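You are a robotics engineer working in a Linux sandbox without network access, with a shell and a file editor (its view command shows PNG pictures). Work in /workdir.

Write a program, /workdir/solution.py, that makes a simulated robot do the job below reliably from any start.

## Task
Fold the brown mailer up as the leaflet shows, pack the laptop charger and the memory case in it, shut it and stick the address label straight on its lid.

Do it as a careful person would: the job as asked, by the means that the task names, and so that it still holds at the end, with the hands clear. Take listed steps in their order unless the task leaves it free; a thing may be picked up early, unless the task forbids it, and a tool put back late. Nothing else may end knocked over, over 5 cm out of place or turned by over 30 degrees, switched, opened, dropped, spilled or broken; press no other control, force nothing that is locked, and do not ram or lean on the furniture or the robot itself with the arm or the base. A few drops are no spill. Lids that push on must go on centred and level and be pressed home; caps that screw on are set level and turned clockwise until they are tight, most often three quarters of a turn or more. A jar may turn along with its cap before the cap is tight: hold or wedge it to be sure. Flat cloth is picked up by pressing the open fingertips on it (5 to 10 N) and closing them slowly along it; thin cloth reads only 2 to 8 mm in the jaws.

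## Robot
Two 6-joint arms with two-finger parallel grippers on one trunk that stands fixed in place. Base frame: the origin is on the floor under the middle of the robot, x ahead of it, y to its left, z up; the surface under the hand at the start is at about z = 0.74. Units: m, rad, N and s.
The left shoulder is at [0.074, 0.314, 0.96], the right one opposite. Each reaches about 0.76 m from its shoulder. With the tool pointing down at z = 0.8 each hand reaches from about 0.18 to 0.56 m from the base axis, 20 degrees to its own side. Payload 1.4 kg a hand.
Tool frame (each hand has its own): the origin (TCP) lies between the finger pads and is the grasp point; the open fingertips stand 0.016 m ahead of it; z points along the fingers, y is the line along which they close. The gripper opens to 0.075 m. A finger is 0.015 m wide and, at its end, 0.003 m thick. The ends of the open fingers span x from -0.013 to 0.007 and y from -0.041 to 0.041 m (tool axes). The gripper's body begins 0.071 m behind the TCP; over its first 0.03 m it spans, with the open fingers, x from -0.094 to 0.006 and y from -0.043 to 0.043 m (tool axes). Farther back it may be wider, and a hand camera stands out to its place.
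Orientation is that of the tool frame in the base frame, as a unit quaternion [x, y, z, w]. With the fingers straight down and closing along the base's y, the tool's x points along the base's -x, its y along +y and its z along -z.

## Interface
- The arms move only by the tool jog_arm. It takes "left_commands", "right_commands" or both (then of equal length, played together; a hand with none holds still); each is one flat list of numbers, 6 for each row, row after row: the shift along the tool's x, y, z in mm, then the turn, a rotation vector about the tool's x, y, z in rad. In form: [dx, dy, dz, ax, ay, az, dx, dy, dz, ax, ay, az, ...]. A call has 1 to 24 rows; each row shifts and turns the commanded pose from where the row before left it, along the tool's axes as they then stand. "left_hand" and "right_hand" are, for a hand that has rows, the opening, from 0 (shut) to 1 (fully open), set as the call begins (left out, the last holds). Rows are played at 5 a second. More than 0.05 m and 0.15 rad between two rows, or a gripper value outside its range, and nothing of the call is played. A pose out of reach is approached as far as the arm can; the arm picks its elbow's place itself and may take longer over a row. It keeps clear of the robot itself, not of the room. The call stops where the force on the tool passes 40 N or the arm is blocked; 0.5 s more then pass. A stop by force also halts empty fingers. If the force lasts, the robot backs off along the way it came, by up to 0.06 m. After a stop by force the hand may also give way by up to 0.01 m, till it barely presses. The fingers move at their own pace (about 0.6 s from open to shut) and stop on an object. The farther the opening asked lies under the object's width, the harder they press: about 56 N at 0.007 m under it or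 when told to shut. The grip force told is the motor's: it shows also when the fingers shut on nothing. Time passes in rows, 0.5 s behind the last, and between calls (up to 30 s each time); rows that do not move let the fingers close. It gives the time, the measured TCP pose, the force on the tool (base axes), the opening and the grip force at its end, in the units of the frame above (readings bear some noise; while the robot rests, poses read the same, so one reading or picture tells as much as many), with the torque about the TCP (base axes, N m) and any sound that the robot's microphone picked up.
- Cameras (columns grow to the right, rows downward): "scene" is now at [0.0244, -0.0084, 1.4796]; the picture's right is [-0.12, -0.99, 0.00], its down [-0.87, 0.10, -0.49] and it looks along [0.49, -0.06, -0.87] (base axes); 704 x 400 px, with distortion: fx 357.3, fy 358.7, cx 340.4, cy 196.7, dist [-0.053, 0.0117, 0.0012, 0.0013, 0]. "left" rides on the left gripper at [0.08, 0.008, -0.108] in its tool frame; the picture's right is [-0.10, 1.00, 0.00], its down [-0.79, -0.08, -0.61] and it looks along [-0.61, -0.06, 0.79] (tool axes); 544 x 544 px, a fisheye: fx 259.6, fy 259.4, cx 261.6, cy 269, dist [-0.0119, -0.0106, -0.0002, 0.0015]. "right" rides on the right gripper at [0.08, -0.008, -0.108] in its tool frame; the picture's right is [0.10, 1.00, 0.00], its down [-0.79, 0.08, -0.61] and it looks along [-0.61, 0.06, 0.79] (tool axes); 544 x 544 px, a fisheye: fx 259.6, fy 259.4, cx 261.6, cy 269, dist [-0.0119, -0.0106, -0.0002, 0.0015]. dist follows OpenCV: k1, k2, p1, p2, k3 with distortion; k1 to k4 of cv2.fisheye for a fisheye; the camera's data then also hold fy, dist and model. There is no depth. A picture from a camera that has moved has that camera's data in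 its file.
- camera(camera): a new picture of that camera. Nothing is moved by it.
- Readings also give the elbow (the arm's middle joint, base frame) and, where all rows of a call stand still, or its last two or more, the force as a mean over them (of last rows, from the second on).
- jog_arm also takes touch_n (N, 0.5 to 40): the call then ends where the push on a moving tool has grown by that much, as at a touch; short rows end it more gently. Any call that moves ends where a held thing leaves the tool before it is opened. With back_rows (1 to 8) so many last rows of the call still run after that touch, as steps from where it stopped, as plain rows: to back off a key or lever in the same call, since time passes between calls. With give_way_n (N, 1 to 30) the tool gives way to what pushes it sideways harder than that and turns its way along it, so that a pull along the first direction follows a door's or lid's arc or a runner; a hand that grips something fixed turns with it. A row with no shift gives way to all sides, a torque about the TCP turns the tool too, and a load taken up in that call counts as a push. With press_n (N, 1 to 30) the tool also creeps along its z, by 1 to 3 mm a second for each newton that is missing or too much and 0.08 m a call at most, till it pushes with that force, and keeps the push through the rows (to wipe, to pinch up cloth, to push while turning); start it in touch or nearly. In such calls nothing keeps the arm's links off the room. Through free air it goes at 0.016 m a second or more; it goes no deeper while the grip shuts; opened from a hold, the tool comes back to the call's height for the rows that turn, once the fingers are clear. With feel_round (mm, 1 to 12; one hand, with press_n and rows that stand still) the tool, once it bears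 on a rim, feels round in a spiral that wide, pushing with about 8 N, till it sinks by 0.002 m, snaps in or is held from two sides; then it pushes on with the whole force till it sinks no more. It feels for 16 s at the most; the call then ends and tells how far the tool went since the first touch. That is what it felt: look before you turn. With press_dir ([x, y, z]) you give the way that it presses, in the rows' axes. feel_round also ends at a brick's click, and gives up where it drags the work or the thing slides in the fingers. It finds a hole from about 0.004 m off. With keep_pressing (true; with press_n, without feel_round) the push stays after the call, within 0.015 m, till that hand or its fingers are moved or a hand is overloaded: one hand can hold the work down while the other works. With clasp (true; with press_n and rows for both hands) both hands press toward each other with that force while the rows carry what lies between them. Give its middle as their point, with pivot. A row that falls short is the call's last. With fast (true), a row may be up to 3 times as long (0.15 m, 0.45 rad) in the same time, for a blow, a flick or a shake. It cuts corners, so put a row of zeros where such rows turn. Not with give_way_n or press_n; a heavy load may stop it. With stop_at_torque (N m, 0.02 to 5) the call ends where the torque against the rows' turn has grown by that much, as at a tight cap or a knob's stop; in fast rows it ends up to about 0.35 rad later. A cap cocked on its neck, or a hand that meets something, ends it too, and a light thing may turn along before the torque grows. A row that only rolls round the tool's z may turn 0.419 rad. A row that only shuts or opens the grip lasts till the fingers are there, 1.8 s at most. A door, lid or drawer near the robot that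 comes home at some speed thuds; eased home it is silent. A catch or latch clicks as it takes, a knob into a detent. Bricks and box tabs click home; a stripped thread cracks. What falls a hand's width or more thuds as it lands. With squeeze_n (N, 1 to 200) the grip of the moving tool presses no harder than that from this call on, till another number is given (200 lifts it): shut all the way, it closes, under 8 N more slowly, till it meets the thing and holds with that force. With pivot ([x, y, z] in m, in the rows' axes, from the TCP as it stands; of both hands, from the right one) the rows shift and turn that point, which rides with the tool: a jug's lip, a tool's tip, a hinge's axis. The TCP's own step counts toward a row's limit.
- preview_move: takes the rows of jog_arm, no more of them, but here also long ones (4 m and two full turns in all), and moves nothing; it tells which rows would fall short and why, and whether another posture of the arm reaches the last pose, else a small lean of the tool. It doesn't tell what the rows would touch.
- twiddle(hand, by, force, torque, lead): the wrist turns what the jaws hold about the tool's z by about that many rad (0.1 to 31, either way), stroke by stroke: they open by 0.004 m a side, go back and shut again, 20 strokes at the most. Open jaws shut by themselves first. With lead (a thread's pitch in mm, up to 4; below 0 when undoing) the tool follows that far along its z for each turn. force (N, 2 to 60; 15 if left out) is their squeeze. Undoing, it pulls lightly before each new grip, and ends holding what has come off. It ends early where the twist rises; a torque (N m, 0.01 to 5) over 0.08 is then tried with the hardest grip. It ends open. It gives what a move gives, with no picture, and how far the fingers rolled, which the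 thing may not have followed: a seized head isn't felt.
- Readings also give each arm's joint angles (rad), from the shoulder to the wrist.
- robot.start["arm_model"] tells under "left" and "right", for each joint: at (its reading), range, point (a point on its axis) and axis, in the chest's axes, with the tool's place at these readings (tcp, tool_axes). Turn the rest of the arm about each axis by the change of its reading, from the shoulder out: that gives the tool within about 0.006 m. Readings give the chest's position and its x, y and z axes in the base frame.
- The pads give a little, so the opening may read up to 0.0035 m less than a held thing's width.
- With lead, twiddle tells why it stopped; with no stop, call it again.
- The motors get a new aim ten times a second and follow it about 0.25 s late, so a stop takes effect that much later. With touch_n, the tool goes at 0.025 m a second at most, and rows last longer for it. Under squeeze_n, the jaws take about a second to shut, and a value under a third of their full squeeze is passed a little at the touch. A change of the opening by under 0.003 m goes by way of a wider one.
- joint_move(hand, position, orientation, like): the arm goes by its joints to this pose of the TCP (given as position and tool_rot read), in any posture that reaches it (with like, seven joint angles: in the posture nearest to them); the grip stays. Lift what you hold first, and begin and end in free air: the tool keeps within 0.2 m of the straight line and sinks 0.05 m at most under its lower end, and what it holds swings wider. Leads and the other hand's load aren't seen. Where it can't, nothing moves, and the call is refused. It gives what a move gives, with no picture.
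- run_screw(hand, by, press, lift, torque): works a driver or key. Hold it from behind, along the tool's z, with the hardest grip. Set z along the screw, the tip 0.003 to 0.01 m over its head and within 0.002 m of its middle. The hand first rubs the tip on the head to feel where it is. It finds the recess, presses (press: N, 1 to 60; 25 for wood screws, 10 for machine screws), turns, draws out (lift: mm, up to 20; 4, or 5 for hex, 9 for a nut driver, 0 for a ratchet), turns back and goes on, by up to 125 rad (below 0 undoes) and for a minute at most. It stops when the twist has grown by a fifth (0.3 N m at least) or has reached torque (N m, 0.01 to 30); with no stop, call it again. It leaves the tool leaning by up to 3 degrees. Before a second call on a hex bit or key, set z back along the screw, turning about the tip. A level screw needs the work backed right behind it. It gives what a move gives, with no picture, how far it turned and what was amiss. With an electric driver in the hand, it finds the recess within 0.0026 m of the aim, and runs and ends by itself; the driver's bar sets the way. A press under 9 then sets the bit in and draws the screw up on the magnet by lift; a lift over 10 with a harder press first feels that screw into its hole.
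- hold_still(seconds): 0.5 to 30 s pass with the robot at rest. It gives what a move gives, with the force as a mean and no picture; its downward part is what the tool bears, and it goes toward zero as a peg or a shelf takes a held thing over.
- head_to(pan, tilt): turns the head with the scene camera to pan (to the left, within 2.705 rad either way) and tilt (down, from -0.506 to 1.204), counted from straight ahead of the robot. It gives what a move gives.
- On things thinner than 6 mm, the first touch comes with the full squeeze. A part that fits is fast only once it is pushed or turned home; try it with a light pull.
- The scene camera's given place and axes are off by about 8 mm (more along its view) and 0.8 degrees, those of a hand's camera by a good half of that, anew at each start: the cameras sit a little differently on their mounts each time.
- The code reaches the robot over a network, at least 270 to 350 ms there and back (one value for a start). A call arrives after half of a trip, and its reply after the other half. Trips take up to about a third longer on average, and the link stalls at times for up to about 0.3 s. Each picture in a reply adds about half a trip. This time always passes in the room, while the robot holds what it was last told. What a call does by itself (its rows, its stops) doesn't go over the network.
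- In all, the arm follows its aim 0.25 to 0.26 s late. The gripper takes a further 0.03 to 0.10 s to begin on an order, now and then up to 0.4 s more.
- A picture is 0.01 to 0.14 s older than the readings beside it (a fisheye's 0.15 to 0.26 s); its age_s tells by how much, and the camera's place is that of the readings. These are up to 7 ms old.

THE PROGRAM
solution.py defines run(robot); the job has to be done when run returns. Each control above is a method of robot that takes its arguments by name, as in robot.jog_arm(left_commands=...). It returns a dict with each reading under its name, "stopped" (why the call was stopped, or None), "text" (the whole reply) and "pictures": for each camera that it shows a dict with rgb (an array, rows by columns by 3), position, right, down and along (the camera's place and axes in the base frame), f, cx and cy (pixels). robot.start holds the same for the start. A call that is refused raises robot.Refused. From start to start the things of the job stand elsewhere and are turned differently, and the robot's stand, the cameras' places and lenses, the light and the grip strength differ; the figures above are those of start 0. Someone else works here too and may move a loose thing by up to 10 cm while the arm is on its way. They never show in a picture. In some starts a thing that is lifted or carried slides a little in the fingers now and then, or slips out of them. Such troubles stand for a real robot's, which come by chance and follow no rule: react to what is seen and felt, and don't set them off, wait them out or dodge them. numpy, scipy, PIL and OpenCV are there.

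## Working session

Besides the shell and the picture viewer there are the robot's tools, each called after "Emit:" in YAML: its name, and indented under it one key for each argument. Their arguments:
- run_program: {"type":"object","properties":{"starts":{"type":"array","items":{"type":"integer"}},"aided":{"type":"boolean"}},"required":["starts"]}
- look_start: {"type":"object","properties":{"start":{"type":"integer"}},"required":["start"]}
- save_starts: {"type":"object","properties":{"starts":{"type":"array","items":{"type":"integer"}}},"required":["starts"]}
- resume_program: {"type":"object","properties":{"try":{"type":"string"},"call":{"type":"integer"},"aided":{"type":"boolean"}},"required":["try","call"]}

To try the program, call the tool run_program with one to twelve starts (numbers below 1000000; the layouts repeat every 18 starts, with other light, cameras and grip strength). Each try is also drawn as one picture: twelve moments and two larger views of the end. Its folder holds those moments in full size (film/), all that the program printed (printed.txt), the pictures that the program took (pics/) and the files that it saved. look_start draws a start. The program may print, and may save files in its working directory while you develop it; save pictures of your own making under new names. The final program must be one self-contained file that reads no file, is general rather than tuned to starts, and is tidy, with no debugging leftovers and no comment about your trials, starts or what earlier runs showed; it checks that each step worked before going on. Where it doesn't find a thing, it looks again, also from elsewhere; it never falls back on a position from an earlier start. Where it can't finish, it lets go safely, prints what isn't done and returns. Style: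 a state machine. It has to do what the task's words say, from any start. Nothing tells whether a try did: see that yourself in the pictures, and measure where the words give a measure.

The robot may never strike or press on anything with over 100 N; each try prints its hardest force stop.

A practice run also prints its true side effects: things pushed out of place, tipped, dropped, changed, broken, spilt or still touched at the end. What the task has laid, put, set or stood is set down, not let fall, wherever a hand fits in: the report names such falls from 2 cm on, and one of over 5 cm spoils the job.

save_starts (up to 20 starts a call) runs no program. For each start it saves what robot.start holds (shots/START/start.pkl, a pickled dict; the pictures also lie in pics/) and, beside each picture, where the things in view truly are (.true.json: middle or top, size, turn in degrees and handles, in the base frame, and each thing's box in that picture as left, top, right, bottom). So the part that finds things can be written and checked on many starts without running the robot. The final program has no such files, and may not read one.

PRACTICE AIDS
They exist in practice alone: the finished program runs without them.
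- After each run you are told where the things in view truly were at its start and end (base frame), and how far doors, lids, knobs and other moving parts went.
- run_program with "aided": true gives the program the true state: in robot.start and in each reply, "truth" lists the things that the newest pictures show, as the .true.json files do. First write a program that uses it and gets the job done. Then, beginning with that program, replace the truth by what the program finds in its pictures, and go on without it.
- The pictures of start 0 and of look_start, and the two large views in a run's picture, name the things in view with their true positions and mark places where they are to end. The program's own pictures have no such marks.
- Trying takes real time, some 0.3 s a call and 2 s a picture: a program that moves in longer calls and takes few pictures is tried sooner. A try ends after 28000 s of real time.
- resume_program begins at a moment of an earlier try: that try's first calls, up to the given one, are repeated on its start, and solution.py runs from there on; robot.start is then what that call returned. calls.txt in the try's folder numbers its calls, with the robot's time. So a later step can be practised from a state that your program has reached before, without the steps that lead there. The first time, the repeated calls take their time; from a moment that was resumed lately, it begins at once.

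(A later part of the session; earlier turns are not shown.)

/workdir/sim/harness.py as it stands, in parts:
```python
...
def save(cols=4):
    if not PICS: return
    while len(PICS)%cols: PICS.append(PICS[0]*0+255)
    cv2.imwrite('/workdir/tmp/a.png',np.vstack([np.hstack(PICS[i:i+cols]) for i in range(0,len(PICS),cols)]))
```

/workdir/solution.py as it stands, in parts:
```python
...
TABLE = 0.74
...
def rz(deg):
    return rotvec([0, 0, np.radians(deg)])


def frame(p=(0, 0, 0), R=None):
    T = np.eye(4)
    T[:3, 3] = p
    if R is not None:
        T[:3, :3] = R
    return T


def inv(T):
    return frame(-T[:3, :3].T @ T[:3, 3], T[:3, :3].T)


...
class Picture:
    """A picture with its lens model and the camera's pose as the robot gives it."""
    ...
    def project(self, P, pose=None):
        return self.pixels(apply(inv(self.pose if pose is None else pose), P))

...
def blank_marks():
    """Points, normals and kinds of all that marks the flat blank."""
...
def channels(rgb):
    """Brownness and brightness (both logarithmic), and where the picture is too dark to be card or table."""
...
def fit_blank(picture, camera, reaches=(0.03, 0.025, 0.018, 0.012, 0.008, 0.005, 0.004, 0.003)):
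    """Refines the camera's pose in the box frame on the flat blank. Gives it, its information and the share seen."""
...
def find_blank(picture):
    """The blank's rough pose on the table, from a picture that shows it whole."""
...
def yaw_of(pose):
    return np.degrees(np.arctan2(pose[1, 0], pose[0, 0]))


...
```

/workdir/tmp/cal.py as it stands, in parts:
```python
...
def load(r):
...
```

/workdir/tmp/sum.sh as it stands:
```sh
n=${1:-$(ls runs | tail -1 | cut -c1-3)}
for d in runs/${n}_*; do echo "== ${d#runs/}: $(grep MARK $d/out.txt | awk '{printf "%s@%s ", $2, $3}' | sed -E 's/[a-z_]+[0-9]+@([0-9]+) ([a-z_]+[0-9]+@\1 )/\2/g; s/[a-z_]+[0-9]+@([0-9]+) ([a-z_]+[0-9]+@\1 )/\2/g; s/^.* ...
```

```bash
cd /workdir; sed -n '/MARK flap1/,$p' runs/076_start45/out.txt | cut -c1-230 | head -70
```

```text
MARK flap1 382 t 855.6 04:29:26
#387 wall held l(59,-63,44)F(3,-4,15)w2 B=84 F=84 L=-6 lbe=90 lfe=90 li=99 lo=90 lt=80 lw=94 rbe=90 rfe=90 ri=98 ro=90 rt=81 rw=94 |362,21,-89
#389 flap held r(49,85,212)F(1,-0,-1)w2 B=84 F=84 lbe=90 lfe=90 li=99 lo=90 lt=80 lw=94 rbe=90 rfe=90 ri=98 ro=90 rt=81 rw=94 |362,21,-89
MISS right 9 6 [ 36.7  30.6 150.9 -85.7  79.8 -89. ]
#391 flap bent r(48,78,179)F(1,-3,3)w2 B=84 F=84 L=-8 T=100 lbe=90 lfe=90 li=99 lo=90 lt=80 lw=94 rbe=90 rfe=90 ri=98 ro=90 rt=81 rw=94 |364,22,-88
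#394 flap done r(229,-41,172)F(-0,-3,-0)w40 B=84 F=84 L=-4 T=50 lbe=90 lfe=90 li=99 lo=90 lt=80 lw=94 rbe=90 rfe=90 ri=98 ro=90 rt=81 rw=94 |364,22,-89
#399 look q0.87 |362,22,-88 err0,-2,-0.5 F=83 B=92 L=-6 T=25 lw=97/94 rw=97
MARK flap2 399 t 896.6 04:31:09
resync right [-1.3  2.2 -1.9]
#404 wall held l(60,-64,43)F(1,-1,14)w2 B=84 F=84 L=-4 T=50 lbe=90 lfe=90 li=99 lo=90 lt=80 lw=94 rbe=90 rfe=90 ri=98 ro=90 rt=81 rw=94 |361,22,-89
#406 flap held r(51,98,220)F(2,4,3)w2 B=84 F=84 L=-7 T=11 lbe=90 lfe=90 li=99 lo=90 lt=80 lw=94 rbe=90 rfe=90 ri=98 ro=90 rt=81 rw=94 |362,22,-89
MISS right 9 6 [ 36.7  30.6 150.9 -85.7  79.8 -89. ]
#408 flap bent r(48,78,178)F(2,-3,-1)w2 B=84 F=84 L=-13 T=104 lbe=90 lfe=90 li=100 lo=90 lt=80 lw=94 rbe=90 rfe=90 ri=98 ro=90 rt=81 rw=94 |364,23,-88
#411 flap done r(231,-39,169)F(-0,-2,-0)w40 B=84 F=84 L=-5 T=53 lbe=90 lfe=90 li=100 lo=90 lt=80 lw=94 rbe=90 rfe=90 ri=98 ro=90 rt=81 rw=94 |364,23,-88
#416 look q0.87 |364,24,-88 err-1,-1,-0.3 F=83 B=92 T=18 lw=97/94 rw=97
MARK flap3 416 t 936.8 04:32:48
#421 wall held l(59,-63,43)F(2,0,13)w2 B=84 F=84 L=-4 T=53 lbe=90 lfe=90 li=100 lo=90 lt=80 lw=94 rbe=90 rfe=90 ri=98 ro=90 rt=81 rw=94 |364,23,-89
#423 flap held r(51,95,223)F(2,-1,3)w2 B=84 F=84 L=-4 T=10 lbe=90 lfe=90 li=100 lo=90 lt=80 lw=94 rbe=90 rfe=90 ri=98 ro=90 rt=81 rw=94 |364,22,-89
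MISS right 9 6 [ 36.7  30.6 150.9 -85.7  79.8 -89. ]
#425 flap bent r(50,79,178)F(3,-4,2)w2 B=84 F=84 L=-13 T=104 lbe=90 lfe=90 li=100 lo=90 lt=80 lw=94 rbe=90 rfe=90 ri=98 ro=90 rt=81 rw=94 |366,24,-87
#428 flap done r(231,-40,170)F(0,-2,-2)w40 B=84 F=84 L=-5 T=53 lbe=90 lfe=90 li=100 lo=90 lt=80 lw=94 rbe=90 rfe=90 ri=98 ro=90 rt=81 rw=94 |366,24,-88
#433 look q0.88 |364,23,-87 err-0,-1,-0.0 F=83 B=92 T=16 lw=97/94 rw=97
MARK flap4 433 t 977.1 04:34:25
#438 wall held l(57,-64,42)F(2,-1,18)w2 B=84 F=84 L=-5 T=53 lbe=90 lfe=90 li=100 lo=90 lt=80 lw=94 rbe=90 rfe=90 ri=98 ro=90 rt=81 rw=94 |362,22,-89
#440 flap held r(50,97,224)F(3,-0,3)w2 B=84 F=84 L=-6 T=11 lbe=90 lfe=90 li=100 lo=90 lt=80 lw=94 rbe=90 rfe=90 ri=98 ro=90 rt=81 rw=94 |362,22,-89
MISS right 9 6 [ 36.7  30.6 150.9 -85.7  79.8 -89. ]
#442 flap bent r(49,78,178)F(1,-4,2)w2 B=84 F=84 L=-13 T=104 lbe=90 lfe=90 li=100 lo=90 lt=80 lw=94 rbe=90 rfe=90 ri=98 ro=90 rt=81 rw=94 |366,24,-87
#445 flap done r(232,-41,170)F(-0,-2,0)w40 B=84 F=84 L=-4 T=53 lbe=90 lfe=90 li=100 lo=90 lt=80 lw=94 rbe=90 rfe=90 ri=98 ro=90 rt=81 rw=94 |366,23,-87
resync left [ 1.9 -1.4  2.3]
resync right [-0.4 -2.7 -1.1]
#450 look q0.88 |364,22,-87 err-1,-1,-0.3 F=83 B=92 T=17 lw=97/94 rw=97
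Trouble: Traceback (most recent call last):
  File "solution.py", line 2126, in work
    raise Trouble(f"{STATES[state][1]} does not succeed")
<run_path>.Trouble: folding the tuck flap does not succeed

MISS left 1 9 [-24.2  -4.   85.1  85.6  91.5 -24.9]
MISS right 1 12 [-23.1  -3.3  84.3  85.6  93.1 -21.4]
```

```bash
cd /workdir; bash tmp/sum.sh 076; cat dev/blank.py; cat dev/shape.py
```

```text
== 076_start36: nick_strips1@85 nick_strips2@93 nick_strips3@101 nick_wing1@109 nick_front1@117 nick_front2@133 back_wall1@141 front_wall1@158 ears1@173 side_wall1@193 ears3@227 side_wall2@240 pack1@271 pack2@292 pack3@303 wings1@305 wings2@335 flap1@366 shut1@383 fetch_label1@411 fetch_label2@417 stick_label1@431 rub_down1@446 
== 076_start37: survey1@0 learn_hands1@6 learn_hands2@40 learn_hands3@74 
<run_path>.Trouble: calibrating the hands does not succeed
== 076_start38: nick_strips1@74 nick_strips2@82 nick_wing1@90 nick_front1@98 nick_front2@114 back_wall1@122 front_wall1@139 ears1@154 side_wall1@174 ears3@207 side_wall2@230 pack1@259 pack2@280 pack3@291 wings1@293 wings2@323 flap1@354 shut1@371 fetch_label1@399 fetch_label2@405 stick_label1@419 rub_down1@434 
== 076_start39: nick_strips1@83 nick_strips2@99 nick_wing1@107 nick_front1@115 nick_front2@131 back_wall1@139 front_wall1@156 ears1@171 side_wall1@191 ears3@226 side_wall2@249 pack1@281 pack2@302 pack3@313 wings1@315 wings2@345 flap1@376 shut1@393 fetch_label1@421 fetch_label2@427 stick_label1@441 rub_down1@456 
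== 076_start40: nick_strips1@77 nick_strips2@93 nick_wing1@101 nick_wing2@109 nick_front1@117 nick_front2@133 back_wall1@141 back_wall2@158 front_wall1@183 front_wall2@198 ears1@213 side_wall1@233 ears3@266 side_wall2@279 pack1@310 pack2@321 pack3@332 wings1@334 wings2@364 flap1@395 shut1@412 fetch_label1@440 fetch_label2@446 stick_label1@460 rub_down1@475 
== 076_start41: nick_strips1@75 nick_strips2@91 nick_wing1@99 nick_wing2@107 nick_front1@115 nick_front2@131 nick_front3@139 nick_front4@147 back_wall1@163 back_wall2@180 front_wall1@197 ears1@212 side_wall1@232 ears3@267 side_wall2@290 pack1@321 pack2@332 pack3@339 pack4@350 wings1@352 wings2@382 flap1@413 shut1@430 fetch_label1@458 fetch_label2@464 stick_label1@479 rub_down1@495 
== 076_start42: nick_strips1@84 nick_strips2@100 nick_wing1@108 nick_front1@116 nick_front2@140 back_wall1@148 front_wall1@165 ears1@180 side_wall1@200 ears3@234 side_wall2@257 pack1@289 pack2@310 pack3@321 wings1@323 wings2@353 flap1@384 shut1@401 fetch_label1@430 fetch_label2@436 stick_label1@450 rub_down1@465 
== 076_start44: nick_strips1@83 nick_strips2@99 nick_wing1@107 nick_front1@115 nick_front2@131 nick_front3@139 back_wall1@147 front_wall1@164 ears1@179 side_wall1@199 ears3@232 side_wall2@245 pack1@279 pack2@283 pack3@294 pack4@305 wings1@307 wings2@337 flap1@368 shut1@385 fetch_label1@414 fetch_label2@420 stick_label1@435 rub_down1@451 
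== 076_start45: nick_strips1@82 nick_strips2@98 nick_wing1@106 nick_front1@114 nick_front2@138 back_wall1@146 front_wall1@163 ears1@178 side_wall1@198 ears3@233 side_wall2@256 pack1@287 pack2@308 pack3@319 wings1@321 wings2@351 flap1@382 flap2@399 flap3@416 flap4@433 
<run_path>.Trouble: folding the tuck flap does not succeed
== 076_start46: nick_strips1@76 nick_strips2@92 nick_wing1@100 nick_front1@108 nick_front2@124 back_wall1@132 front_wall1@149 ears1@164 side_wall1@184 ears3@218 side_wall2@231 pack1@263 pack2@284 pack3@295 wings1@297 wings2@327 flap1@358 shut1@375 fetch_label1@403 fetch_label2@409 stick_label1@423 rub_down1@438 
== 076_start47: nick_strips1@74 nick_strips2@90 nick_wing1@98 nick_front1@106 nick_front2@122 back_wall1@130 front_wall1@148 ears1@173 side_wall1@203 ears3@237 side_wall2@250 pack1@279 pack2@290 pack3@301 wings1@303 wings2@333 flap1@364 shut1@381 fetch_label1@409 fetch_label2@415 fetch_label3@432 stick_label1@446 rub_down1@461 
== 076_start50: nick_strips1@76 nick_strips2@92 nick_wing1@100 nick_wing2@108 nick_front1@116 nick_front2@132 back_wall1@140 front_wall1@157 ears1@172 side_wall1@192 ears3@226 side_wall2@249 pack1@279 pack2@300 pack3@311 wings1@313 wings2@343 flap1@374 shut1@391 fetch_label1@420 fetch_label2@426 stick_label1@440 rub_down1@455 


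# ---------------------------------------------------------------- the mailer
# Box frame: origin on the table under the middle of the base, x to the right, y to the lid.
CARD = 0.0028
RIM = [(0, 302), (66, 302), (78, 297), (83, 285), (83, 245), (87.3, 244), (87.3, 237), (142, 221), (142, 178),
       (132, 162), (120, 146), (108, 134), (97, 128), (90, 126), (95, 123), (128, 121), (153, 107), (153, 66),
       (161, 63), (161, 59), (230, 56.6), (230, -56.6), (161, -59), (161, -63), (153, -66), (153, -107),
       (128, -121), (95, -124.5), (11, -124.5), (8, -116), (0, -113.5)]
OUTLINE = np.array(RIM + [(-x, y) for x, y in RIM[-2:0:-1]]) / 1000
CREASES = [((-90, 61.5), (90, 61.5)), ((-90, -61.5), (90, -61.5)), ((-85, 124.3), (85, 124.3)),
           ((-80, 244), (80, 244))]
SLOTS = []
for _s in (-1, 1):
    CREASES += [((_s * 95, 68), (_s * 95, 120)), ((_s * 95, -68), (_s * 95, -120)),
                ((_s * 87.3, 132), (_s * 87.3, 232)), ((_s * 164.7, -55), (_s * 164.7, 55))]
    SLOTS += [((_s * 91.7, 22), (_s * 91.7, 43)), ((_s * 91.7, -43), (_s * 91.7, -22))]
EDGE, CREASE, SLOT = range(3)


def dots(a, b, step):
    """Points along a line in the plane, and the line's left-hand normal."""
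    a, b = np.asarray(a, float), np.asarray(b, float)
    n = int(np.linalg.norm(b - a) / step)
    t = (np.arange(n)[:, None] + 0.5) / max(n, 1)
    d = unit(b - a)
    return a + t * (b - a), np.tile([-d[1], d[0]], (n, 1))


def blank_marks():
    """Points, normals and kinds of all that marks the flat blank."""
    lines = [(a, b, EDGE) for a, b in zip(OUTLINE, np.roll(OUTLINE, -1, 0))]
    lines += [(np.array(a) / 1000, np.array(b) / 1000, kind)
              for group, kind in ((CREASES, CREASE), (SLOTS, SLOT)) for a, b in group]
    P, N, K = [], [], []
    for a, b, kind in lines:
        p, n = dots(a, b, 0.006)
        P += list(p)
        N += list(n)
        K += [kind] * len(p)
    return np.c_[P, np.full(len(P), CARD)], np.c_[N, np.zeros(len(N))], np.array(K)


def sample(image, uv):
    uv = uv.astype(np.float32)
    return cv2.remap(image, uv[..., 0], uv[..., 1], cv2.INTER_LINEAR)


def channels(rgb):
    """Brownness and brightness (both logarithmic), and where the picture is too dark to be card or table."""
    smooth = cv2.GaussianBlur(rgb.astype(np.float32), (0, 0), 0.8) + 4
    logs = np.log(smooth)
    dark = (smooth[..., 0] < 0.45 * np.percentile(smooth[..., 0], 85)).astype(np.uint8)
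    dark = cv2.dilate(cv2.morphologyEx(dark, cv2.MORPH_OPEN, np.ones((5, 5))), np.ones((7, 7)))
    return logs[..., 0] - 0.5 * (logs[..., 1] + logs[..., 2]), logs.mean(2), dark.astype(np.float32)


def peak(score):
    """Place (between samples) and height of each row's maximum; nothing where it lies at the row's end."""
    j = score.argmax(1)
    inner = (j > 0) & (j < score.shape[1] - 1)
    j = np.clip(j, 1, score.shape[1] - 2)
    a, b, c = (score[np.arange(len(j)), j + k] for k in (-1, 0, 1))
    return j + np.clip(0.5 * (a - c) / np.minimum(a - 2 * b + c, -1e-9), -1, 1), b * inner


def robust_fit(residual, n, prior, floor, rounds=6):
    """Gauss-Newton with Cauchy weights. Gives the parameters, their information matrix and the residuals."""
    x = np.zeros(n)
    for _ in range(rounds):
        r = residual(x)
        J = np.array([(residual(x + 1e-5 * e) - r) / 1e-5 for e in np.eye(n)]).T
        sigma = max(floor, 1.3 * np.median(np.abs(r)))
        w = 1 / (sigma ** 2 + r ** 2)
        H = J.T @ (J * w[:, None])
        x = x - np.linalg.solve(H + np.diag(prior), J.T @ (w * r) + prior * x)
    return x, H, residual(x)


def fit_blank(picture, camera, reaches=(0.03, 0.025, 0.018, 0.012, 0.008, 0.005, 0.004, 0.003)):
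    """Refines the camera's pose in the box frame on the flat blank. Gives it, its information and the share seen."""
    P0, N, K = blank_marks()
    brown, bright, dark = channels(picture.rgb)
    for reach in reaches:
        P = P0.copy()
        P[(K == EDGE) & (((camera[:3, 3] - P) * N).sum(1) > 0), 2] = 0.0005
        s = np.arange(-reach - 0.003, reach + 0.0031, 0.0005)
        uv = picture.project(P[:, None] + s[:, None] * N[:, None], camera)
        clear = picture.inside(uv, 6) & (sample(dark, uv) < 0.01)
        c, b = sample(brown, uv), sample(bright, uv)
        scores = [c[:, 3:-9] - c[:, 9:-3], (b[:, :-12] + b[:, 12:]) / 2 - b[:, 6:-6],
                  (c[:, :-12] + c[:, 12:]) / 2 - c[:, 6:-6]]
        score = np.choose(K[:, None], scores) * (clear[:, :-12] & clear[:, 12:])
        at, height = peak(cv2.GaussianBlur(score, (5, 1), 1))
        shown = clear[:, len(s) // 2]
        use = (height > 0.02) & shown & ((K == EDGE) | (reach < 0.01))
        if use.sum() < 30:
            return camera, np.zeros((6, 6)), 0.0
        A, n = P[use], N[use]
        seen = picture.project(A + (s[6] + 0.0005 * at[use, None]) * n, camera)
        t = picture.project(A + 1e-3 * np.cross(n, [0, 0, 1]), camera) - picture.project(A, camera)
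        across = np.c_[-t[:, 1], t[:, 0]] / np.linalg.norm(t, axis=1)[:, None]
        x, H, r = robust_fit(lambda x: ((picture.project(A, camera @ twist(x)) - seen) * across).sum(1),
                             6, np.array([3e4] * 3 + [3e2] * 3), 0.5, 4)
        camera = camera @ twist(x)
    return camera, H, float((np.abs(r) < 1.0).sum() / max(shown.sum(), 150))


def find_blank(picture):
    """The blank's rough pose on the table, from a picture that shows it whole."""
    step = 0.004
    xs, ys = np.arange(0.0, 0.8, step), np.arange(-0.5, 0.5, step)
    view, valid = picture.top_view(frame([0, 0, TABLE]), xs, ys)
    brown, _, dark = channels(view)
    valid = valid & (dark == 0)
    brown = cv2.GaussianBlur(brown, (0, 0), 1.0)
    grad = [np.clip(cv2.Sobel(brown, cv2.CV_32F, *d) * valid, -0.25, 0.25).astype(np.float32)
            for d in ((1, 0), (0, 1))]
    best = (-np.inf, None)
    for yaw in range(-180, 180, 3):
        shape = np.zeros((181, 181), np.uint8)
        cv2.fillPoly(shape, [np.round((OUTLINE @ rz(yaw)[:2, :2].T / step + 90) * 16).astype(np.int32)], 255, shift=4)
        shape = cv2.GaussianBlur(shape.astype(np.float32) / 255, (0, 0), 1.0)
        score = sum(cv2.filter2D(g, -1, cv2.Sobel(shape, cv2.CV_32F, *d), borderType=cv2.BORDER_CONSTANT)
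                    for g, d in zip(grad, ((1, 0), (0, 1))))
        row, col = np.unravel_index(score.argmax(), score.shape)
        if score[row, col] > best[0]:
            best = (score[row, col], frame([xs[col], ys[row], TABLE], rz(yaw)))
    return best[1]


# ---------------------------------------------------------------- the mailer's shape, drawn and compared
def list_panels():
    """Each panel's parent, a point and the axis of its crease, and its outline in the flat blank (mm)."""
    def strip(x, y0, y1):
        return [(-x, y0), (x, y0), (x, y1), (-x, y1)]

    flap = [(83, 244), (83, 285), (78, 297), (66, 302)]
    panels = {"base": (None, (0, 0), (0, 0), strip(98, -61.5, 61.5)),
              "F": ("base", (0, -61.5), (-1, 0), strip(95, -61.5, -124.5)),
              "B": ("base", (0, 61.5), (1, 0), strip(95, 61.5, 124.3)),
              "L": ("B", (0, 124.3), (1, 0), strip(87.3, 124.3, 244)),
              "T": ("L", (0, 244), (1, 0), flap + [(-x, y) for x, y in flap[::-1]])}
    ear = np.array([(95, 65), (153, 66), (153, 107), (128, 121), (95, 123)])
    wing = [(87.3, 126), (108, 134), (120, 146), (142, 178), (142, 221), (87.3, 237)]
    for side, s in (("l", -1), ("r", 1)):
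        for name, parent, outline in (("fe", "F", ear * [1, -1]), ("be", "B", ear), ("w", "L", wing),
                                      ("o", "base", [(98, -61), (161, -61), (161, 61), (98, 61)]),
                                      ("t", side + "o", [(161, -59), (168, -59), (168, 59), (161, 59)]),
                                      ("i", side + "t", [(168, -59), (230, -56.6), (230, 56.6), (168, 59)])):
            outline = np.array(outline) * [s, 1]
            panels[side + name] = (parent, (outline[0, 0], 0), (0, -s), outline)
    return {name: (parent, np.r_[point, 500 * CARD] / 1000, np.r_[axis, 0], slab(np.array(outline) / 1000, 0, CARD))
            for name, (parent, point, axis, outline) in panels.items()}


def slab(outline, low, high):
    return np.array([(x, y, z) for z in (low, high) for x, y in outline])


PLATFORM = slab([(0.06, -0.4), (0.163, -0.4), (0.163, 0.4), (0.06, 0.4)], 0.75, 0.893)
PANELS = list_panels()
CREASED = list(PANELS)[1:]      # front, back, lid, tuck flap; left and right: ears, wing, outer wall, top, inner wall
ON_LID = [name in ("L", "T", "lw", "rw") for name in PANELS]


def panel_poses(box, folds):
    poses = {"base": box}
    for name in CREASED:
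        parent, point, axis, _ = PANELS[name]
        poses[name] = poses[parent] @ hinge(point, axis, np.radians(folds[name]))
    return poses


class View:
    """A picture redrawn through a plain lens that looks at a spot, to be compared with drawings."""

    def __init__(self, picture, camera, spot, half, step, hidden=()):
        along = unit(spot - camera[:3, 3])
        right = unit(np.cross(camera[:3, 1], along))
        self.eye, self.area = camera[:3, 3], (1000 * step) ** 2
        self.into = inv(frame(self.eye, np.c_[right, np.cross(along, right), along]))
        self.f, self.n = np.linalg.norm(spot - self.eye) / step, int(half / step)
        u, v = np.meshgrid(*[np.arange(-self.n, self.n) / self.f] * 2)
        self.uv = picture.project(apply(inv(self.into), np.stack([u, v, np.ones_like(u)], -1)), camera)
        self.shown = picture.inside(self.uv)
        for points in hidden:
            self.shown &= self.paint(self.blank(), points, 1) == 0

    def corners(self, points):
        seen = apply(self.into, points)
        return np.round(16 * (self.f * seen[:, :2] / np.maximum(seen[:, 2:], 0.02) + self.n)).astype(np.int32)

    def blank(self):
        return np.zeros((2 * self.n, 2 * self.n), np.uint8)

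    def paint(self, drawing, points, mark):
        """Draws the convex body with these corners."""
        cv2.fillConvexPoly(drawing, cv2.convexHull(self.corners(points)), int(mark), shift=4)
        return drawing

    def weigh(self, *maps):
        """Takes these maps of the view as what drawings are laid over."""
        self.running = np.zeros((len(maps), self.shown.size + 1))
        self.running[:, 1:] = np.cumsum([(m * self.shown).ravel() for m in maps], axis=1, dtype=float) * self.area

    def sums(self, drawing, marks):
        """Each map's sum (mm²) over each mark of the drawing."""
        flat = drawing.ravel()
        cuts = np.r_[0, np.flatnonzero(flat[1:] != flat[:-1]) + 1, flat.size]
        return np.array([np.bincount(flat[cuts[:-1]], run, marks) for run in np.diff(self.running[:, cuts])])


def climb(score, x, moves, scales):
    """Takes the moves, forward or back and ever shorter, for as long as they raise the score."""
    best = score(x)
    for scale in scales:
        live = list(moves)
        for _ in range(4):
            gained = []
            for move in live:
                for step in (scale * move, -scale * move):
                    before = best
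                    while (trial := score(x + step)) > best:
                        x, best = x + step, trial
                    if best > before:
                        gained.append(move)
                        break
            if not gained:
                break
    return x, best


def shifted(pose, x):
    """The pose moved on the table by x, y (mm) and a turn (degrees)."""
    return pose @ frame([x[0] / 1000, x[1] / 1000, 0], rz(x[2]))


def draw_mailer(view, box, folds):
    """Marks each panel's visible face and its cut edges. Also gives how much each face looks up."""
    drawing, parts, up = view.blank(), [], np.zeros(len(PANELS))
    for k, (name, pose) in enumerate(panel_poses(box, folds).items()):
        points = apply(pose, PANELS[name][3])
        middle = points.mean(0)
        inside = (view.eye - middle) @ pose[:3, 2] > 0
        up[k] = pose[2, 2] if inside else -pose[2, 2]
        parts.append((middle[2] - np.linalg.norm(view.eye - middle), k, points, np.split(points, 2)[int(inside)]))
    for _, k, points, face in sorted(parts):
        view.paint(drawing, points, 1 + len(PANELS) + k)
        view.paint(drawing, face, 1 + k)
    return drawing, up


Fit = namedtuple("Fit", "pose folds score quality")
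BROWNER = 0.17      # by so much the card is browner than the table
SURROUNDS = slab([(-0.26, -0.13), (0.26, -0.13), (0.26, 0.25), (-0.26, 0.25)], 0, 0)


def tones(picture):
    """Brownness and brightness, both logarithmic."""
    logs = np.log(cv2.GaussianBlur(picture.rgb.astype(np.float32), (0, 0), 0.5) + 4)
    return logs[..., 0] - 0.5 * (logs[..., 1] + logs[..., 2]), logs.mean(2)


def fit_mailer(picture, camera, box, folds, ranges, hidden):
    """The mailer's pose and its folds within these ranges that match the picture best, and how well (1 at best).

    A drawing scores by the card that it covers, and by how evenly each of its faces is lit.
    """
    view = View(picture, camera, apply(box, [0, 0.05, 0.04]), 0.3, 0.001, hidden)
    brown, bright = (sample(tone, view.uv) for tone in tones(picture))
    table = view.shown & (view.paint(view.blank(), apply(box, SURROUNDS), 1) > 0) & (draw_mailer(view, box, folds)[0] == 0)
    brown = (brown - np.percentile(brown[table], 40)) / BROWNER
    card, other = np.clip(3 * brown - 1, 0, 1), np.clip(-4 * brown - 1, 0, 1)
    bright = np.clip(bright - np.median(bright[table]) + 0.25, -1.2, 0.3)
    view.weigh(2 * card - 1 + other, other, card, card * bright, np.ones_like(card))

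    names, marks = list(ranges), 1 + 2 * len(PANELS)
    low, high = np.array([(-150, 150)] * 3 + [ranges[n] for n in names], float).T
    start = np.clip(np.r_[0, 0, 0, [folds[n] for n in names]], low, high)
    unknown = [k for k in range(3, len(start)) if high[k] - low[k] > 25]
    steady = np.r_[0, 0, 0, high[3:] - low[3:] <= 25]

    def state(x):
        return shifted(box, x), {**folds, **dict(zip(names, x[3:]))}

    def score(x):
        if (x < low).any() or (x > high).any():
            return -np.inf
        drawing, up = draw_mailer(view, *state(x))
        like, foreign, weight, light, _ = view.sums(drawing, marks)
        shade = np.r_[0, 0.4 * (up - 1), np.full(len(PANELS), -0.5)]
        even = (light + 300 * shade) ** 2 / (weight + 300) - 300 * shade ** 2
        return like[1:].sum() - foreign[1:] @ np.tile(ON_LID, 2) + 6 * even.sum() - 0.3 * steady @ (x - start) ** 2

    def with_angles(x, places, angles):
        x = x.copy()
        x[places] = angles
        return x

    axes = dict(zip(["x", "y", "turn"] + names, np.eye(len(start))))
    slides = [axes["x"], axes["y"], 0.5 * axes["turn"]]
    bends = [axes[n] * (0.5 if n in "BL" else 1.5) for n in names]
    bends += [axes[a] - axes[b] for a, b in ("BL", "LT") if a in axes and b in axes]

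    def refined(x):
        for scales in ((4, 2), (2, 1, 0.5)):
            for k in unknown:
                x = max([x] + [with_angles(x, k, a) for a in np.linspace(low[k], high[k], 24)], key=score)
            x, best = climb(score, x, slides + bends, scales)
        return x, best

    grid = product(*(np.linspace(low[k], high[k], 7 - len(unknown)) for k in unknown))
    rough = sorted((climb(score, with_angles(start, unknown, angles), slides, (12, 4)) for angles in grid), key=lambda f: -f[1])
    x, best = max((refined(x) for x, _ in rough[:3]), key=lambda f: f[1])
    like, foreign, _, _, area = view.sums(draw_mailer(view, *state(x))[0], marks)[:, 1:].sum(1)
    return Fit(*state(x), best, like / max(area - foreign, 5000))


def rolled(folds, side):
    return folds[side + "o"] > 82 and folds[side + "t"] > 55 and folds[side + "i"] > 80


def leeway(folds):
    """The ranges within which the creased folds may have crept."""
    fast = [side + n for side in "lr" if rolled(folds, side) for n in ("o", "t", "i", "fe", "be")]
    ranges = {n: (folds[n] - 9, folds[n] + 9) for n in CREASED
              if n not in fast and (abs(folds[n]) > 4 or n == "L" and folds["B"] > 20)}
    if len(fast) == 10:
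        ranges.update(F=(83, 87), B=(83, 92))
    ranges.update({n: (88, 97) for n in ("lw", "rw") if folds[n] > 88})
    return ranges
```

```bash
cd /workdir; cat > tmp/a37.py <<'E'
import sys,pickle,glob; sys.path.insert(0,'/workdir')
import solution as S
from solution import *
from PIL import Image
L=pickle.load(open('runs/076_start37/log.pkl','rb'))['log']
sc=[l for l in L if l['cam']=='scene']
print([(l['n'],l['tag']) for l in sc])
a=sc[3]['pic']['rgb']
L2=pickle.load(open('runs/076_start45/log.pkl','rb'))['log']
b=[l for l in L2 if l['n']==399][0]['pic']['rgb']
A=cv2.resize(np.asarray(a),None,fx=2,fy=2,interpolation=cv2.INTER_CUBIC)
B=cv2.resize(np.asarray(b)[90:290,200:552],None,fx=4,fy=4,interpolation=cv2.INTER_CUBIC)
Image.fromarray(np.vstack([A,B])).save('tmp/a.png')
E
python3 tmp/a37.py
```

```text
[(3, 'survey'), (5, 'survey'), (6, 'survey'), (8, 'look'), (40, 'work'), (42, 'look'), (74, 'work'), (76, 'look'), (108, 'work')]
```

View /workdir/tmp/a.png

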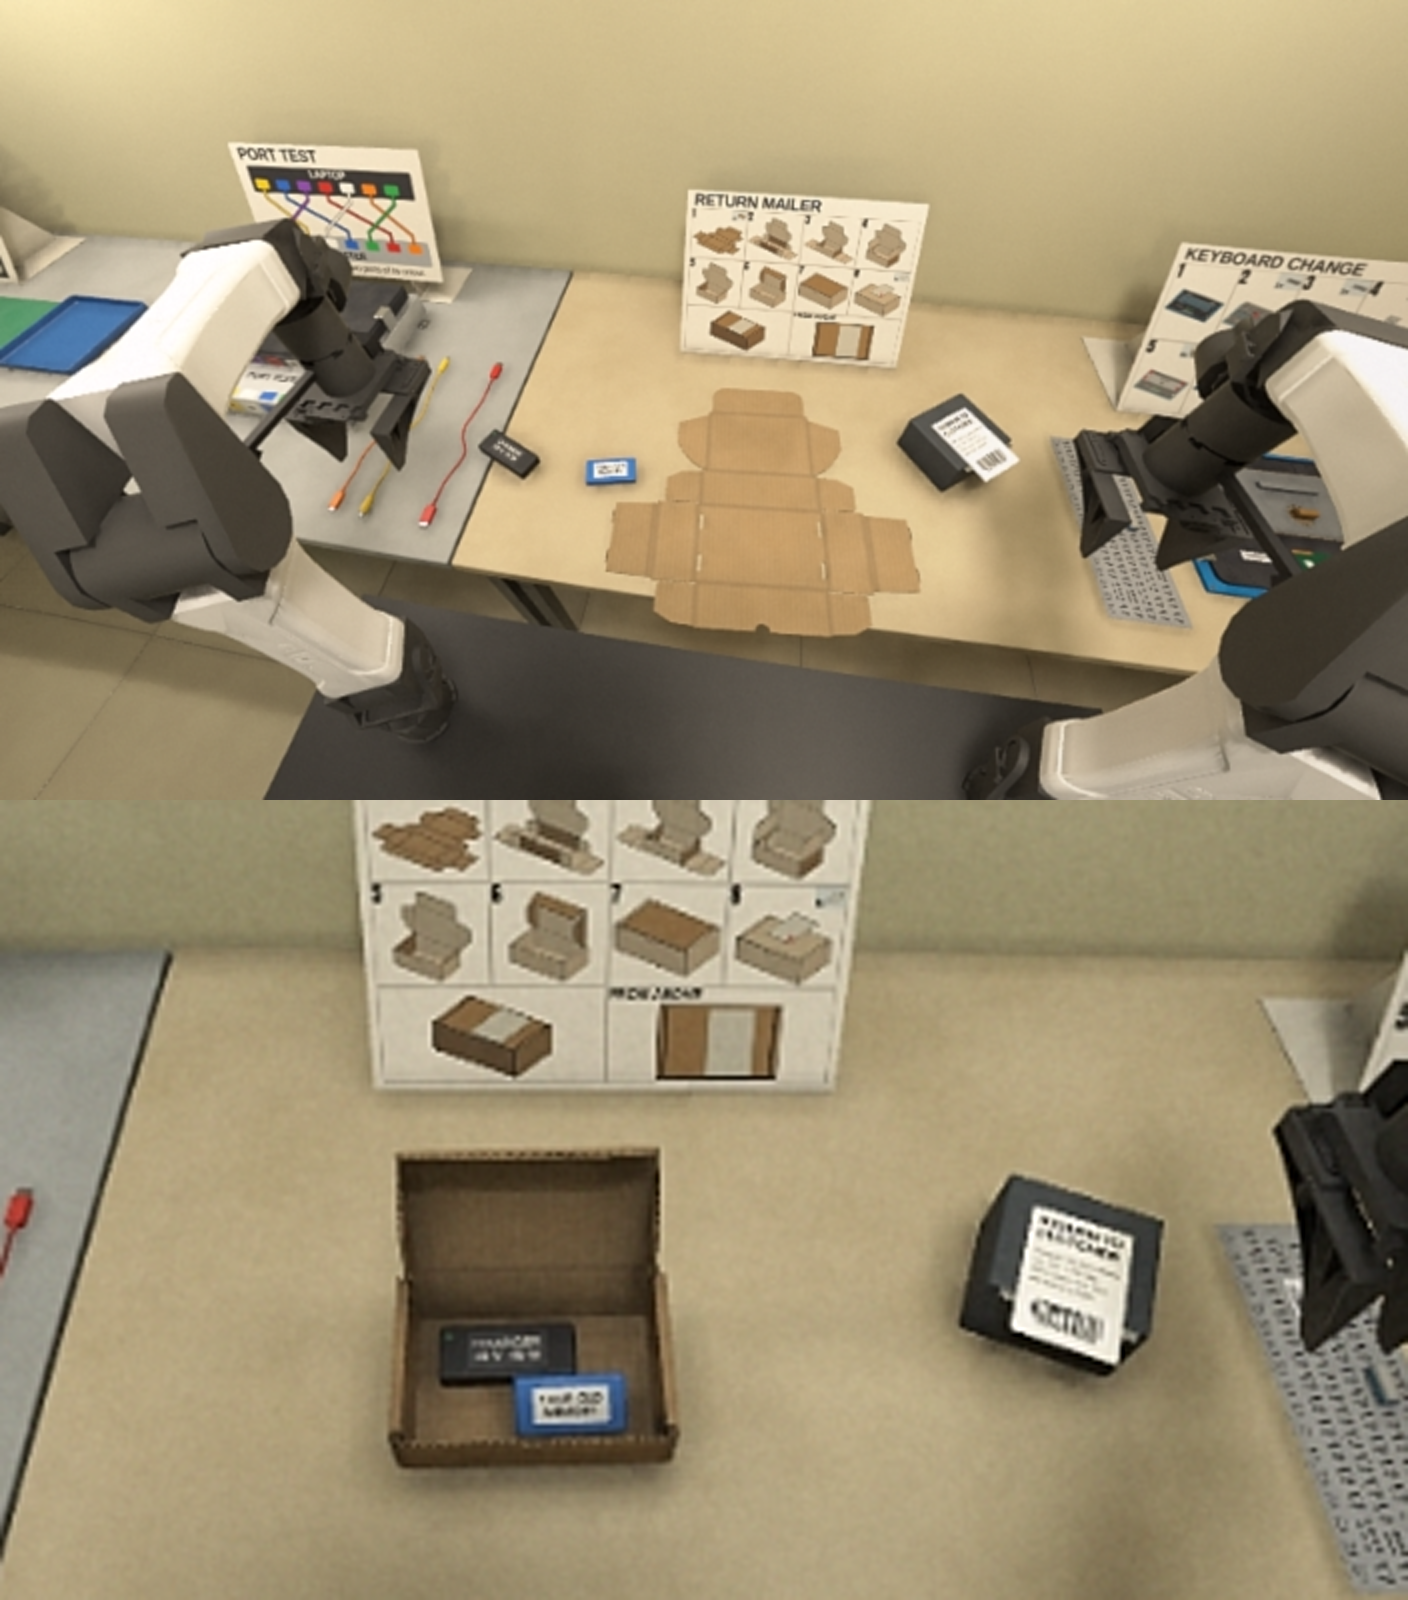

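```bash
cd /workdir; grep -h "^seat" runs/07[56]*/out.txt | cut -c1-12 | tr '\n' ' '; cat > tmp/a37.py <<'E'
import sys,pickle,glob; sys.path.insert(0,'/workdir')
import solution as S
from solution import *
from PIL import Image
L=pickle.load(open('runs/076_start37/log.pkl','rb'))['log']
sc=[l for l in L if l['cam']=='scene']
ims=[]
for l in sc:
    p=Picture(l['pic']); box=find_blank(p)
    cam,H,share=fit_blank(p,inv(box)@p.pose)
    tb=frame([0.348,-0.062,TABLE],rz(-86))
    cam2,H,share2=fit_blank(p,inv(tb)@p.pose)
    print(l['n'],box[:2,3]*1000,yaw_of(box),share,share2,(inv(p.pose)@tb@cam)[:3,3]*1000,(inv(p.pose)@tb@cam2)[:3,3]*1000,p.f,p.c,p.dist*100)
    if l['n'] in (3,40):
        P0,N,K=blank_marks(); uv=p.project(P0,cam)
        x0,y0=(uv.min(0)-12).astype(int); k=5
        im=cv2.resize(p.rgb[y0:y0+150,x0:x0+180],None,fx=k,fy=k,interpolation=cv2.INTER_NEAREST)
        br=channels(p.rgb)[0][y0:y0+150,x0:x0+180]; br=np.clip((br-np.median(br))*500+128,0,255).astype(np.uint8)
        b=cv2.resize(np.dstack([br]*3),None,fx=k,fy=k,interpolation=cv2.INTER_NEAREST)
        for u in uv:
            for i in (im,b): cv2.circle(i,tuple(((u-[x0,y0]+.5)*k).astype(int)),1,(255,0,0),-1)
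        ims.append(np.hstack([im,b]))
Image.fromarray(np.vstack(ims)).save('tmp/a.png')
E
python3 tmp/a37.py
```

```text
seat 0.58585 seat 0.592 [ seat 0.63519 seat 0.642 [ seat 0.54120 seat 0.54338 seat 0.60043 seat 0.622 [ seat 0.52060 seat 0.578 [ seat 0.74642 seat 0.73619 seat 0.69536 seat 0.684 [ seat 0.58248 seat 0.596 [ seat 0.618 [ seat 0.578 [ seat 0.754 [ seat 0.752 [ seat 0.808 [ seat 0.798 [ seat 0.74044 seat 0.764 [ seat 0.62374 seat 0.62 [  seat 0.40442 seat 0.61010 seat 0.61904 seat 0.69456 seat 0.68 [  seat 0.65631 seat 0.642 [ seat 0.82261 seat 0.84 [- seat 0.62962 seat 0.628 [ seat 0.56097 seat 0.58057 seat 0.67139 seat 0.66 [- seat 0.55309 seat 0.59 [- seat 0.74239 seat 0.71789 seat 0.79872 seat 0.828 [ 3 [352. -64.] -84.0 0.38 0.374 [-12.4 -18.5  -7.4] [-10.  -18.2  -8. ] [259.7 260.8] [340.4 196.7] [-5.3  1.2  0.1  0.1  0. ]
5 [356. -64.] -84.0 0.4044265593561368 0.39436619718309857 [ -0.7  -5.8 -15.5] [ -0.3  -6.  -14.7] [259.7 260.8] [340.4 196.7] [-5.3  1.2  0.1  0.1  0. ]
6 [356. -56.] -87.0 0.42655935613682094 0.4164989939637827 [  2.8  -4.8 -17.2] [  1.2  -5.6 -16.3] [259.7 260.8] [340.4 196.7] [-5.3  1.2  0.1  0.1  0. ]
8 [356. -64.] -84.0 0.386317907444668 0.38832997987927564 [ -2.3 -13.4  -7.6] [ -0.6  -6.4 -14.9] [259.7 260.8] [340.4 196.7] [-5.3  1.2  0.1  0.1  0. ]
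40 [356. -64.] -84.0 0.39235412474849096 0.3963782696177062 [ -1.5 -15.6  -7.1] [ -0.1 -13.2  -8.6] [259.7 260.8] [340.4 196.7] [-5.3  1.2  0.1  0.1  0. ]
42 [356. -64.] -84.0 0.42655935613682094 0.42052313883299797 [ -0.9  -5.  -16.2] [ -0.1  -4.8 -16.3] [259.7 260.8] [340.4 196.7] [-5.3  1.2  0.1  0.1  0. ]
74 [356. -64.] -84.0 0.38028169014084506 0.3983903420523139 [ -1.4  -9.8 -12.1] [ -0.9 -14.7  -8.7] [259.7 260.8] [340.4 196.7] [-5.3  1.2  0.1  0.1  0. ]
76 [356. -64.] -84.0 0.42052313883299797 0.4225352112676056 [  0.3  -5.1 -16.8] [  1.   -4.6 -17.1] [259.7 260.8] [340.4 196.7] [-5.3  1.2  0.1  0.1  0. ]
108 [356. -64.] -84.0 0.39436619718309857 0.3782696177062374 [ -1.8 -12.7  -9. ] [ -0.2  -9.6 -12.7] [259.7 260.8] [340.4 196.7] [-5.3  1.2  0.1  0.1  0. ]
```

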